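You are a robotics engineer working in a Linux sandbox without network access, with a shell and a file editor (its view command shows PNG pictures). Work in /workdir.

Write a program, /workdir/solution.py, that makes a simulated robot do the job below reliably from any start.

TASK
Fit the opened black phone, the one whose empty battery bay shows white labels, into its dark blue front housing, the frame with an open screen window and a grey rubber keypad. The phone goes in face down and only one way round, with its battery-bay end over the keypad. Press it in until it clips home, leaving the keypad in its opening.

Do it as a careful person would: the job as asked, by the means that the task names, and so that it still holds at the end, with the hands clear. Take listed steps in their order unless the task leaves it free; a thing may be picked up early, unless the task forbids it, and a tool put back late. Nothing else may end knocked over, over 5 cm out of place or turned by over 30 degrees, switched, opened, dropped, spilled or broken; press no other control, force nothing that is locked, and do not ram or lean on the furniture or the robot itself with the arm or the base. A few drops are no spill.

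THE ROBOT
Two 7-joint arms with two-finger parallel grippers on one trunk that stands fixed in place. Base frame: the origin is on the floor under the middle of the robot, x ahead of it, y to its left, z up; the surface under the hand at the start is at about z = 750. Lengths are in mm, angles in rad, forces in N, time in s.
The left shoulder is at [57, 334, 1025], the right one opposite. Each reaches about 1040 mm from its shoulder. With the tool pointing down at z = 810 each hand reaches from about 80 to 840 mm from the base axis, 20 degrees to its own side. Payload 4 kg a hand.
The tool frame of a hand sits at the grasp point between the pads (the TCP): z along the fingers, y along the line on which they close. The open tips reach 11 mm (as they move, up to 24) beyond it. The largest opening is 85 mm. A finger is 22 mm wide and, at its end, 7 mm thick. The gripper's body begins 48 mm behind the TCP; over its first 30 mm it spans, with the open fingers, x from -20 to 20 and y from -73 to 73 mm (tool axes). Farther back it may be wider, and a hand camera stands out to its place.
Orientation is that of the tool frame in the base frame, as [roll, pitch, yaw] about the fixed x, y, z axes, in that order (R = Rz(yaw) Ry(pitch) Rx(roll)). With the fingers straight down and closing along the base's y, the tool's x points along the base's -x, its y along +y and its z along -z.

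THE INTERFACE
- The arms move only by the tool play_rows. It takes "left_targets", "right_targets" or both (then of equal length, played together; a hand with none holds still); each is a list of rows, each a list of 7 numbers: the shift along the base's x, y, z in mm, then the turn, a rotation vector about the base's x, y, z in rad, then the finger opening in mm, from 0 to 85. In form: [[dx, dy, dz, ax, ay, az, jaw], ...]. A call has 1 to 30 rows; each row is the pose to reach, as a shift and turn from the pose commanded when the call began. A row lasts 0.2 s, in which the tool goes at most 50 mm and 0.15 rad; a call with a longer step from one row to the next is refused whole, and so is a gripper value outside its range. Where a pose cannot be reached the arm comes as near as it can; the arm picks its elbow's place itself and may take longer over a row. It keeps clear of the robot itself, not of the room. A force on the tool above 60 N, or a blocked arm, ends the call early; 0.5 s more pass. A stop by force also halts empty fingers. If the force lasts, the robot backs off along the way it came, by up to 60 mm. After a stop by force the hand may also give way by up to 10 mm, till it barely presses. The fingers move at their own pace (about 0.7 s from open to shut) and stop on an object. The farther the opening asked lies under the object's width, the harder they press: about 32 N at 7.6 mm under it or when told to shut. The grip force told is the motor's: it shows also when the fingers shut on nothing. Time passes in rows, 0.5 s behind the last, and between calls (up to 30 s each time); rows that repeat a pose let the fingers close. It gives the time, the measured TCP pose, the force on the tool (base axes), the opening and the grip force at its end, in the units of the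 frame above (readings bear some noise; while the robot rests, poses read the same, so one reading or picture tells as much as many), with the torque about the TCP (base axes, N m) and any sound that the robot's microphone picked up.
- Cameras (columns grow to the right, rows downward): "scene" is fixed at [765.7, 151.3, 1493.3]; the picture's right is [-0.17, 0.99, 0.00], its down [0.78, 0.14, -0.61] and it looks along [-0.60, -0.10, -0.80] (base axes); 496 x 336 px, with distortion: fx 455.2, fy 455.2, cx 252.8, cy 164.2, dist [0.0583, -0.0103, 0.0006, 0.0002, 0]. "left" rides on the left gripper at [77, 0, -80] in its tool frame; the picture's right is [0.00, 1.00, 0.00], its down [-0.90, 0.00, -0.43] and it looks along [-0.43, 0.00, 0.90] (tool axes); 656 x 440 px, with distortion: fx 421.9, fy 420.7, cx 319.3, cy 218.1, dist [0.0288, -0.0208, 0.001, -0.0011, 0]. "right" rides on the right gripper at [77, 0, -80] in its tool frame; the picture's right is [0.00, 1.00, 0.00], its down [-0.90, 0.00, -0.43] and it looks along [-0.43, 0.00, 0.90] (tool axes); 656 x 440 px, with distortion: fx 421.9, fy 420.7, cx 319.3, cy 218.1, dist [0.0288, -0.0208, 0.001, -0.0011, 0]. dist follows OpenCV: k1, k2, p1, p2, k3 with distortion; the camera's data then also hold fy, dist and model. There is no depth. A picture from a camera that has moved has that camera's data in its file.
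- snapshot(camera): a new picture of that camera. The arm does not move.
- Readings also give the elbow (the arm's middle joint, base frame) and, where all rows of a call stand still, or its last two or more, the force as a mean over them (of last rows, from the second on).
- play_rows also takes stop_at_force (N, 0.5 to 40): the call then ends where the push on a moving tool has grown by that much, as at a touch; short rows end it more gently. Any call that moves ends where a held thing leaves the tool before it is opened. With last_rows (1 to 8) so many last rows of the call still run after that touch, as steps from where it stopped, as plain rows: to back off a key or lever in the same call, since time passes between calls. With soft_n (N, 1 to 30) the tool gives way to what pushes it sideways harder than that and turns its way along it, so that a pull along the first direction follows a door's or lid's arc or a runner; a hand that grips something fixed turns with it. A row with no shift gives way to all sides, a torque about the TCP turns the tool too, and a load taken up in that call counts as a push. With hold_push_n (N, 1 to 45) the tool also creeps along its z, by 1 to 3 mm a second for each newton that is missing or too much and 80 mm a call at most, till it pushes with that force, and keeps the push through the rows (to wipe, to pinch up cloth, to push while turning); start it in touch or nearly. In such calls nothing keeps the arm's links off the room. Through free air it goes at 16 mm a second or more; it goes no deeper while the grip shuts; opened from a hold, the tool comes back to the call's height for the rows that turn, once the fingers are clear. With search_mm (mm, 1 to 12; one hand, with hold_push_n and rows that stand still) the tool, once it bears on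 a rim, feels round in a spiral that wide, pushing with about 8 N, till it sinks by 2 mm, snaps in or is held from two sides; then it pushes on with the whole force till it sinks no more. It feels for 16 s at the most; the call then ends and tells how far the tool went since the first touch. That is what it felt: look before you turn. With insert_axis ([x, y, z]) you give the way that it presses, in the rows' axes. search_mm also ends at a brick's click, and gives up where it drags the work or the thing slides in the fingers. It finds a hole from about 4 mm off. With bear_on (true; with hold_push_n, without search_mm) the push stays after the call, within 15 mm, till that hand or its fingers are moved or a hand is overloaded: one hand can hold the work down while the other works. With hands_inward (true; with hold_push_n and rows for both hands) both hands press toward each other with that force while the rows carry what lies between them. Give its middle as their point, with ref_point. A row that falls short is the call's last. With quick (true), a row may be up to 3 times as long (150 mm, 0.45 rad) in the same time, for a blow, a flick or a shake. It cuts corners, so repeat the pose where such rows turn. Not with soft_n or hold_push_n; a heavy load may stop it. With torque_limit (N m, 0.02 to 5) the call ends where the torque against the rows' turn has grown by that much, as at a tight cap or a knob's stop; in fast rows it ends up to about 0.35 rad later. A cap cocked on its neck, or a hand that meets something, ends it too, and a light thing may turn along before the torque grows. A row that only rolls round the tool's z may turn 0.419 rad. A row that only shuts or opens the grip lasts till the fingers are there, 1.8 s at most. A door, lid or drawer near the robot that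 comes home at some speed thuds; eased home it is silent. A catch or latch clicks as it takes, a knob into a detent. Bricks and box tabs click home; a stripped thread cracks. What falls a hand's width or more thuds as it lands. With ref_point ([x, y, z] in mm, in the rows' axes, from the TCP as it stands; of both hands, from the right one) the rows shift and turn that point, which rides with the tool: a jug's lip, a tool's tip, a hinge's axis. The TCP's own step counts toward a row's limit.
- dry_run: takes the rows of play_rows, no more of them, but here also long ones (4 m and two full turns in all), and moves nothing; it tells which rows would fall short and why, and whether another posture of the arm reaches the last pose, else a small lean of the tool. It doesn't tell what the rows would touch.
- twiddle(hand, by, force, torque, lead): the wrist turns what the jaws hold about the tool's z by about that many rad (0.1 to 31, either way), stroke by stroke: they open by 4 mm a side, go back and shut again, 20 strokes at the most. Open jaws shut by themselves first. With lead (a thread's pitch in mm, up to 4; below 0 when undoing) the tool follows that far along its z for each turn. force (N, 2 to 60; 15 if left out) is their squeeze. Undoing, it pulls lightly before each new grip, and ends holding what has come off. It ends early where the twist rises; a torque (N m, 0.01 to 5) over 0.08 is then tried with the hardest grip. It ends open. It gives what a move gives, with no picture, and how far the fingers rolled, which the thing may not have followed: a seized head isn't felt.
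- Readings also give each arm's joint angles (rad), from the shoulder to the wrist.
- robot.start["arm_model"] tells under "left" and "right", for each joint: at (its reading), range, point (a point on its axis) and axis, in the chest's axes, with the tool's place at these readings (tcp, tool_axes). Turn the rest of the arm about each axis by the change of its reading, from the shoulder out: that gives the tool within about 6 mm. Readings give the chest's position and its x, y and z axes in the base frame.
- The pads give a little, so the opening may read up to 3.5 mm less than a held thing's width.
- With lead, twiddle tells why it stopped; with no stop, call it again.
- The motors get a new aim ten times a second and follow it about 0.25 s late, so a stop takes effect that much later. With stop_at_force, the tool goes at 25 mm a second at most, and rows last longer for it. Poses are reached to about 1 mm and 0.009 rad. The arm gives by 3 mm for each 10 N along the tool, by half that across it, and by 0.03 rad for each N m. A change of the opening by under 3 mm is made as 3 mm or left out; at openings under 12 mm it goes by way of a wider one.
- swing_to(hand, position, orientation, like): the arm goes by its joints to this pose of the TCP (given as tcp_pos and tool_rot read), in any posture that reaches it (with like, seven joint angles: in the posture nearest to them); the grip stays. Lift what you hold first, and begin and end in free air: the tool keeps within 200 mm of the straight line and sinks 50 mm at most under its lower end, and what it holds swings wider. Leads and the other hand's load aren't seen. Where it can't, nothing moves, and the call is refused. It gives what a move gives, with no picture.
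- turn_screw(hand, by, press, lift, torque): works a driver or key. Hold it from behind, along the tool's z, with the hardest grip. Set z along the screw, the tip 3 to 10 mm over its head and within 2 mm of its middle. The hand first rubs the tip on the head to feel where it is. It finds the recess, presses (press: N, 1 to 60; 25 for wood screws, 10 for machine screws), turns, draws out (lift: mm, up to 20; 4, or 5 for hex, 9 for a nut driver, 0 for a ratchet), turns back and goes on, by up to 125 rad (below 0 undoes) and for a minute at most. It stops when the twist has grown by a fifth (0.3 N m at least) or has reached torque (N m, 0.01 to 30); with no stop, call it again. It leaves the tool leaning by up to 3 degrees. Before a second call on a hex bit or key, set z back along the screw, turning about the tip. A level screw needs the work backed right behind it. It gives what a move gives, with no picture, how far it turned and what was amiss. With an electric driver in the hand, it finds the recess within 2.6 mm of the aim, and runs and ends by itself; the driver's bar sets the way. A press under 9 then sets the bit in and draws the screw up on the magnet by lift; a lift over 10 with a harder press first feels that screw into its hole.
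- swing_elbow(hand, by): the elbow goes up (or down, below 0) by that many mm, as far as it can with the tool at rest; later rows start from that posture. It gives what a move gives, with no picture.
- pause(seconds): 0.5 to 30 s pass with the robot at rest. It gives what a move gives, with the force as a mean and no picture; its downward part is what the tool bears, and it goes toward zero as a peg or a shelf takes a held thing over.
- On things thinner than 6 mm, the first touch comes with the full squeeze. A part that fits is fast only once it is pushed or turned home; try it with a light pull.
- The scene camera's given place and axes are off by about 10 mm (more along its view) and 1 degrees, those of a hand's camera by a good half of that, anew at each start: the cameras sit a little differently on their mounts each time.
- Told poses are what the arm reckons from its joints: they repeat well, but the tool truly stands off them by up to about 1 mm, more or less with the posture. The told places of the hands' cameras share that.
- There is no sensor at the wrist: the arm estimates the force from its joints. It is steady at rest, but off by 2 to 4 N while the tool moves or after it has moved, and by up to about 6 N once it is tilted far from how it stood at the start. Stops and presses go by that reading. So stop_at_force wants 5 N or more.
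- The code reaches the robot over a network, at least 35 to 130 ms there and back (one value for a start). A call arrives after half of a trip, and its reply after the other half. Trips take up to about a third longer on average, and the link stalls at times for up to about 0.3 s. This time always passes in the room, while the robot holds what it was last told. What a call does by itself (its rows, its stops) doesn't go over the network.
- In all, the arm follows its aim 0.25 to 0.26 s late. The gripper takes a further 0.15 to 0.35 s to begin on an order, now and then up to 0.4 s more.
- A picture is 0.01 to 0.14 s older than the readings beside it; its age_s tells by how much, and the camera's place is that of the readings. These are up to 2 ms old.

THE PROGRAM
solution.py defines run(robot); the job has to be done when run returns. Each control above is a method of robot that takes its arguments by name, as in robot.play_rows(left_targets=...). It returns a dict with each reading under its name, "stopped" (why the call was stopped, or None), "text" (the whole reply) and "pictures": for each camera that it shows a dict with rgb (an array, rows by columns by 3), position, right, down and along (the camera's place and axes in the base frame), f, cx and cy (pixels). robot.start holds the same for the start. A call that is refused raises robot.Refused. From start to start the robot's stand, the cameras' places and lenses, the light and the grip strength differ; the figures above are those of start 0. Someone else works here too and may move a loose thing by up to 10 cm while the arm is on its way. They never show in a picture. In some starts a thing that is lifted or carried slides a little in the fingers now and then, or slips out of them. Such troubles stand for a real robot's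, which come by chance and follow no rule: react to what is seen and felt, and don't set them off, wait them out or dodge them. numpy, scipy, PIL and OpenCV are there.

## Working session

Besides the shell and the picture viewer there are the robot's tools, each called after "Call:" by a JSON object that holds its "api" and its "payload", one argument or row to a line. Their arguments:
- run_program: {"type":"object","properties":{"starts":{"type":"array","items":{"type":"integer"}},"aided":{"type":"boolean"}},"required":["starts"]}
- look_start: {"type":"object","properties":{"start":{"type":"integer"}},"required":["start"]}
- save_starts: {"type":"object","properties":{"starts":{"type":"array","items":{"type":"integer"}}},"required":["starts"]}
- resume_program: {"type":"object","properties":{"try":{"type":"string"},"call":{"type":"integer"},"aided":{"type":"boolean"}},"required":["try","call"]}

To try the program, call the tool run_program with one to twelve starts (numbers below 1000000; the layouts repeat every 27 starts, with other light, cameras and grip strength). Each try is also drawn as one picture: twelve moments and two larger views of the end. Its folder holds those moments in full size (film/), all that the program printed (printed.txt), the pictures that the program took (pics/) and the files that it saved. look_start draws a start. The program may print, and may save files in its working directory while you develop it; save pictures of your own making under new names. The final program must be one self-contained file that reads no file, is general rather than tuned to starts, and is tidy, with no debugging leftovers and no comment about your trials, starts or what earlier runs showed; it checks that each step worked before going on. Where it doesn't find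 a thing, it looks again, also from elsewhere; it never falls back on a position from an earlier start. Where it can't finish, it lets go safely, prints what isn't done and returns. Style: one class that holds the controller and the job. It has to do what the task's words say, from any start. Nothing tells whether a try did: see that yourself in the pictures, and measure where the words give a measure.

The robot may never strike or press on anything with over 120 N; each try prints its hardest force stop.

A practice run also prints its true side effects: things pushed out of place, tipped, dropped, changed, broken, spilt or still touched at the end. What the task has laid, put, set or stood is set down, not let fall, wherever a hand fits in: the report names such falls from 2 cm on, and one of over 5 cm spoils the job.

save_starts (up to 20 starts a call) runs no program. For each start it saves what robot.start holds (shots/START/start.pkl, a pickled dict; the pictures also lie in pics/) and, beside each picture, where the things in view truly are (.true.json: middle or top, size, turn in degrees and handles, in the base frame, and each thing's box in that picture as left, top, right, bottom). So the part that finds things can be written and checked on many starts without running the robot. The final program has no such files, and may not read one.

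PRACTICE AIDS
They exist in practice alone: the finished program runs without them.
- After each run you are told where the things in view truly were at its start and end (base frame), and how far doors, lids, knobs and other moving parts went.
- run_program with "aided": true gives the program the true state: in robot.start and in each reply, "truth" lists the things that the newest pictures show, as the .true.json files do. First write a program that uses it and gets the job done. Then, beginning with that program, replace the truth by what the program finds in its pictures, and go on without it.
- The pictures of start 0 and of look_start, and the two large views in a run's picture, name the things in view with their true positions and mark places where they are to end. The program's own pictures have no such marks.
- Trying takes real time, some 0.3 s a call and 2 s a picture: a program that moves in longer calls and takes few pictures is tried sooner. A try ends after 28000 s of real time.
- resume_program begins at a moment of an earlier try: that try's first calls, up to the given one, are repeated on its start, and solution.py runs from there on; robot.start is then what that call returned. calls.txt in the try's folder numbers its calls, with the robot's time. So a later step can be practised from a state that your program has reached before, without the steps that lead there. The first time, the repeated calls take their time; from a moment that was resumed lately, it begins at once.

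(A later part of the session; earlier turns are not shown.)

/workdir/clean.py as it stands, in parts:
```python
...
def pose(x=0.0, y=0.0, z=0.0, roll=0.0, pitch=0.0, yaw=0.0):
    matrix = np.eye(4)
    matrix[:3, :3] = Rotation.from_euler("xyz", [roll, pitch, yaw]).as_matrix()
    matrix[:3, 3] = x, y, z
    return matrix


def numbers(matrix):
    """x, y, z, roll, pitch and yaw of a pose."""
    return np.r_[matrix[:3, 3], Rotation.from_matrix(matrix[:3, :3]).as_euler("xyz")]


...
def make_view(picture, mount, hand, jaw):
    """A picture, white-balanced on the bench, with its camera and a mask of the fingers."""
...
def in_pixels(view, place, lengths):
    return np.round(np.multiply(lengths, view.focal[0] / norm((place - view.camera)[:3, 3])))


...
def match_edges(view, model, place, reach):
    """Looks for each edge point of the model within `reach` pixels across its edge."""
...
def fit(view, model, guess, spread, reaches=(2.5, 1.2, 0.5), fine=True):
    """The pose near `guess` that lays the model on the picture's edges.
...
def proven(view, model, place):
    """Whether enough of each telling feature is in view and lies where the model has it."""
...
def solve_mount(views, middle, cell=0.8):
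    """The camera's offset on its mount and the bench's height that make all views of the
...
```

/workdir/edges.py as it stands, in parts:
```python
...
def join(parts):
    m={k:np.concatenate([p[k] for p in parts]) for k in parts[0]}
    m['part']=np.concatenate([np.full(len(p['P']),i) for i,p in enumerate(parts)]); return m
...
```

View /workdir/tmp/cmp147.png

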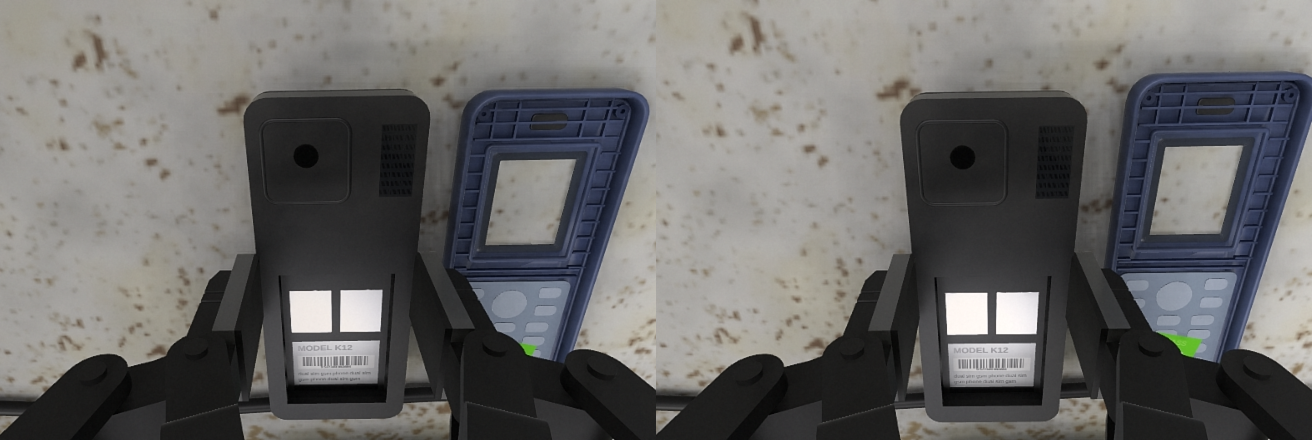

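```bash
cd /workdir && cat > chk_beside.py <<'EOF'
import sys,glob,json,cv2,numpy as np
from multiprocessing import Pool
import importlib
C=importlib.import_module(sys.argv[1])
from numpy.linalg import inv
def load(f):
    j=json.load(open(f[:-4]+'.json')); j['rgb']=cv2.imread(f)[...,::-1].copy(); return j
def cam(j):
    T=np.eye(4); T[:3,:3]=np.array([j['right'],j['down'],j['along']]).T; T[:3,3]=j['position']; return T
def hand_of(j):
    # camera in tool frame
    M=np.eye(4); a=0.4475
    M[:3,:3]=np.array([[0,1,0],[-np.cos(a),0,-np.sin(a)],[-np.sin(a),0,np.cos(a)]]).T; M[:3,3]=[77,0,-80]
    return cam(j)@inv(M)@C.pose(pitch=np.pi)
def job(d):
    fs=sorted(glob.glob(d+'/pics/*_right.png'))[1:]
    js=[load(f) for f in fs]
    views=[C.make_view(j,np.eye(4),hand_of(j),85) for j in js[1:6]]
    hy=js[6]['position'][1]; hy=min((40,90,140),key=lambda v:abs(v-hy))
    mount,bench=C.solve_mount(views,np.array([410,hy-70,755.]))
    out=[]
    for f,j in zip(fs,js):
        h=hand_of(j)
        if abs(h[1,3]-(hy-66))<12 and 785<h[2,3]<797:
            v=C.make_view(j,mount,h,46.5)
            g=C.pose(410,hy,bench)
            m=C.HOUSING
            rough=C.fit(v,m,g,m.spread,(5,4,2.5,1.5),fine=False); p=C.fit(v,m,rough,m.spread)
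            s=''
            for name,(share,play) in m.proof.items():
                e=C.match_edges(v,m,p,2+C.in_pixels(v,p,play)); grp=m.group==name
                s+=' %s %d/%d/%d=%.2f'%(name,e.hit[grp].sum(),e.seen[grp].sum(),grp.sum(),e.hit[grp].sum()/max(e.seen[grp].sum(),grp.sum()/2))
            out.append('%s %s hand %s fit %s%s %s'%(d[-3:],f[-13:-10],np.round(h[:3,3]-[410,hy,0]).astype(int).tolist(),np.round(C.numbers(p)[:3]-[410,hy,bench],1).tolist(),s,C.proven(v,m,p)))
    return out
if __name__=='__main__':
    with Pool(8) as P:
        for o in P.map(job,sorted(glob.glob('runs/03[12]_start*'))): print('\n'.join(o))
EOF
OMP_NUM_THREADS=1 python chk_beside.py clean
```

```text
133 058 hand [1, -64, 790] fit [0.7, 1.1, -0.5] body 86/86/117=1.00 window 46/46/46=1.00 keypad 29/29/74=0.78 True
134 058 hand [0, -66, 789] fit [0.8, 0.3, -0.8] body 73/74/117=0.99 window 46/46/46=1.00 keypad 26/27/74=0.70 True
135 075 hand [2, -66, 789] fit [0.2, -1.7, -0.7] body 71/71/117=1.00 window 46/46/46=1.00 keypad 25/25/74=0.68 True
136 058 hand [0, -66, 789] fit [0.4, 0.1, 0.1] body 80/81/117=0.99 window 46/46/46=1.00 keypad 24/24/74=0.65 True
137 076 hand [0, -66, 789] fit [0.0, 0.9, 0.8] body 65/66/117=0.98 window 46/46/46=1.00 keypad 25/25/74=0.68 True
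138 058 hand [-3, -66, 788] fit [-0.2, 0.4, 0.9] body 60/61/117=0.98 window 46/46/46=1.00 keypad 21/22/74=0.57 True
139 058 hand [2, -66, 790] fit [0.6, -0.4, 0.6] body 85/86/117=0.99 window 46/46/46=1.00 keypad 27/27/74=0.73 True
140 062 hand [0, -67, 788] fit [0.3, -0.2, -0.4] body 48/49/117=0.82 window 46/46/46=1.00 keypad 30/30/74=0.81 True
141 059 hand [0, -66, 788] fit [0.5, -0.8, -1.2] body 72/72/117=1.00 window 46/46/46=1.00 keypad 23/24/74=0.62 True
142 058 hand [-1, -66, 789] fit [0.1, 0.1, -0.1] body 81/83/117=0.98 window 46/46/46=1.00 keypad 27/27/74=0.73 True
143 058 hand [1, -67, 790] fit [0.4, -1.5, 0.1] body 82/83/117=0.99 window 46/46/46=1.00 keypad 30/30/74=0.81 True
144 059 hand [2, -66, 790] fit [1.8, 0.4, -1.1] body 64/64/117=1.00 window 46/46/46=1.00 keypad 23/23/74=0.62 True
145 058 hand [-2, -66, 790] fit [-0.6, -0.5, -0.3] body 82/82/117=1.00 window 46/46/46=1.00 keypad 25/25/74=0.68 True
146 058 hand [-1, -66, 788] fit [0.2, 0.1, -0.1] body 82/83/117=0.99 window 46/46/46=1.00 keypad 27/27/74=0.73 True
147 058 hand [-6, -65, 789] fit [0.2, 0.2, -0.6] body 73/73/117=1.00 window 46/46/46=1.00 keypad 13/13/74=0.35 False
147 092 hand [-2, -67, 788] fit [0.1, 0.2, -0.6] body 72/72/117=1.00 window 46/46/46=1.00 keypad 21/21/74=0.57 True
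148 075 hand [-1, -66, 789] fit [-0.4, 0.5, 0.6] body 66/67/117=0.99 window 46/46/46=1.00 keypad 27/27/74=0.73 True
149 058 hand [-1, -66, 791] fit [0.6, -0.5, -0.2] body 82/83/117=0.99 window 46/46/46=1.00 keypad 26/26/74=0.70 True
150 057 hand [-2, -65, 789] fit [-0.6, 0.8, 0.9] body 85/86/117=0.99 window 46/46/46=1.00 keypad 27/27/74=0.73 True
151 057 hand [1, -66, 788] fit [1.0, -0.9, -0.1] body 74/75/117=0.99 window 46/46/46=1.00 keypad 25/26/74=0.68 True
152 073 hand [0, -65, 789] fit [0.1, 0.0, 0.1] body 84/85/117=0.99 window 46/46/46=1.00 keypad 27/27/74=0.73 True
153 058 hand [-1, -65, 789] fit [-0.2, -0.6, 1.2] body 75/76/117=0.99 window 46/46/46=1.00 keypad 24/25/74=0.65 True
154 057 hand [2, -67, 788] fit [1.2, -0.4, -0.9] body 84/85/117=0.99 window 46/46/46=1.00 keypad 25/26/74=0.68 True
155 058 hand [0, -66, 788] fit [-0.0, -0.1, 0.1] body 73/74/117=0.99 window 46/46/46=1.00 keypad 24/24/74=0.65 True
156 058 hand [2, -65, 789] fit [1.0, -1.1, -0.5] body 48/48/117=0.82 window 45/46/46=0.98 keypad 28/29/74=0.76 True
```

```bash
cd /workdir && cmp solution.py clean.py && cmp solution.py runs/031_start133/solution.py && cmp solution.py runs/032_start156/solution.py && echo identical; grep -c "clipped into its housing" runs/03[12]_start*/printed.txt | grep -c ":1"; grep -H -v "^The phone is clipped" runs/03[12]_start*/printed.txt
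```

```text
identical
24
runs/031_start135/printed.txt:Setback: the phone slipped out of the fingers.
runs/031_start137/printed.txt:Setback: the phone slipped out of the fingers.
runs/032_start147/printed.txt:Setback: the housing is no longer where it was seen.
runs/032_start148/printed.txt:Setback: the phone slipped out of the fingers.
runs/032_start152/printed.txt:Setback: the phone slipped out of the fingers.
```

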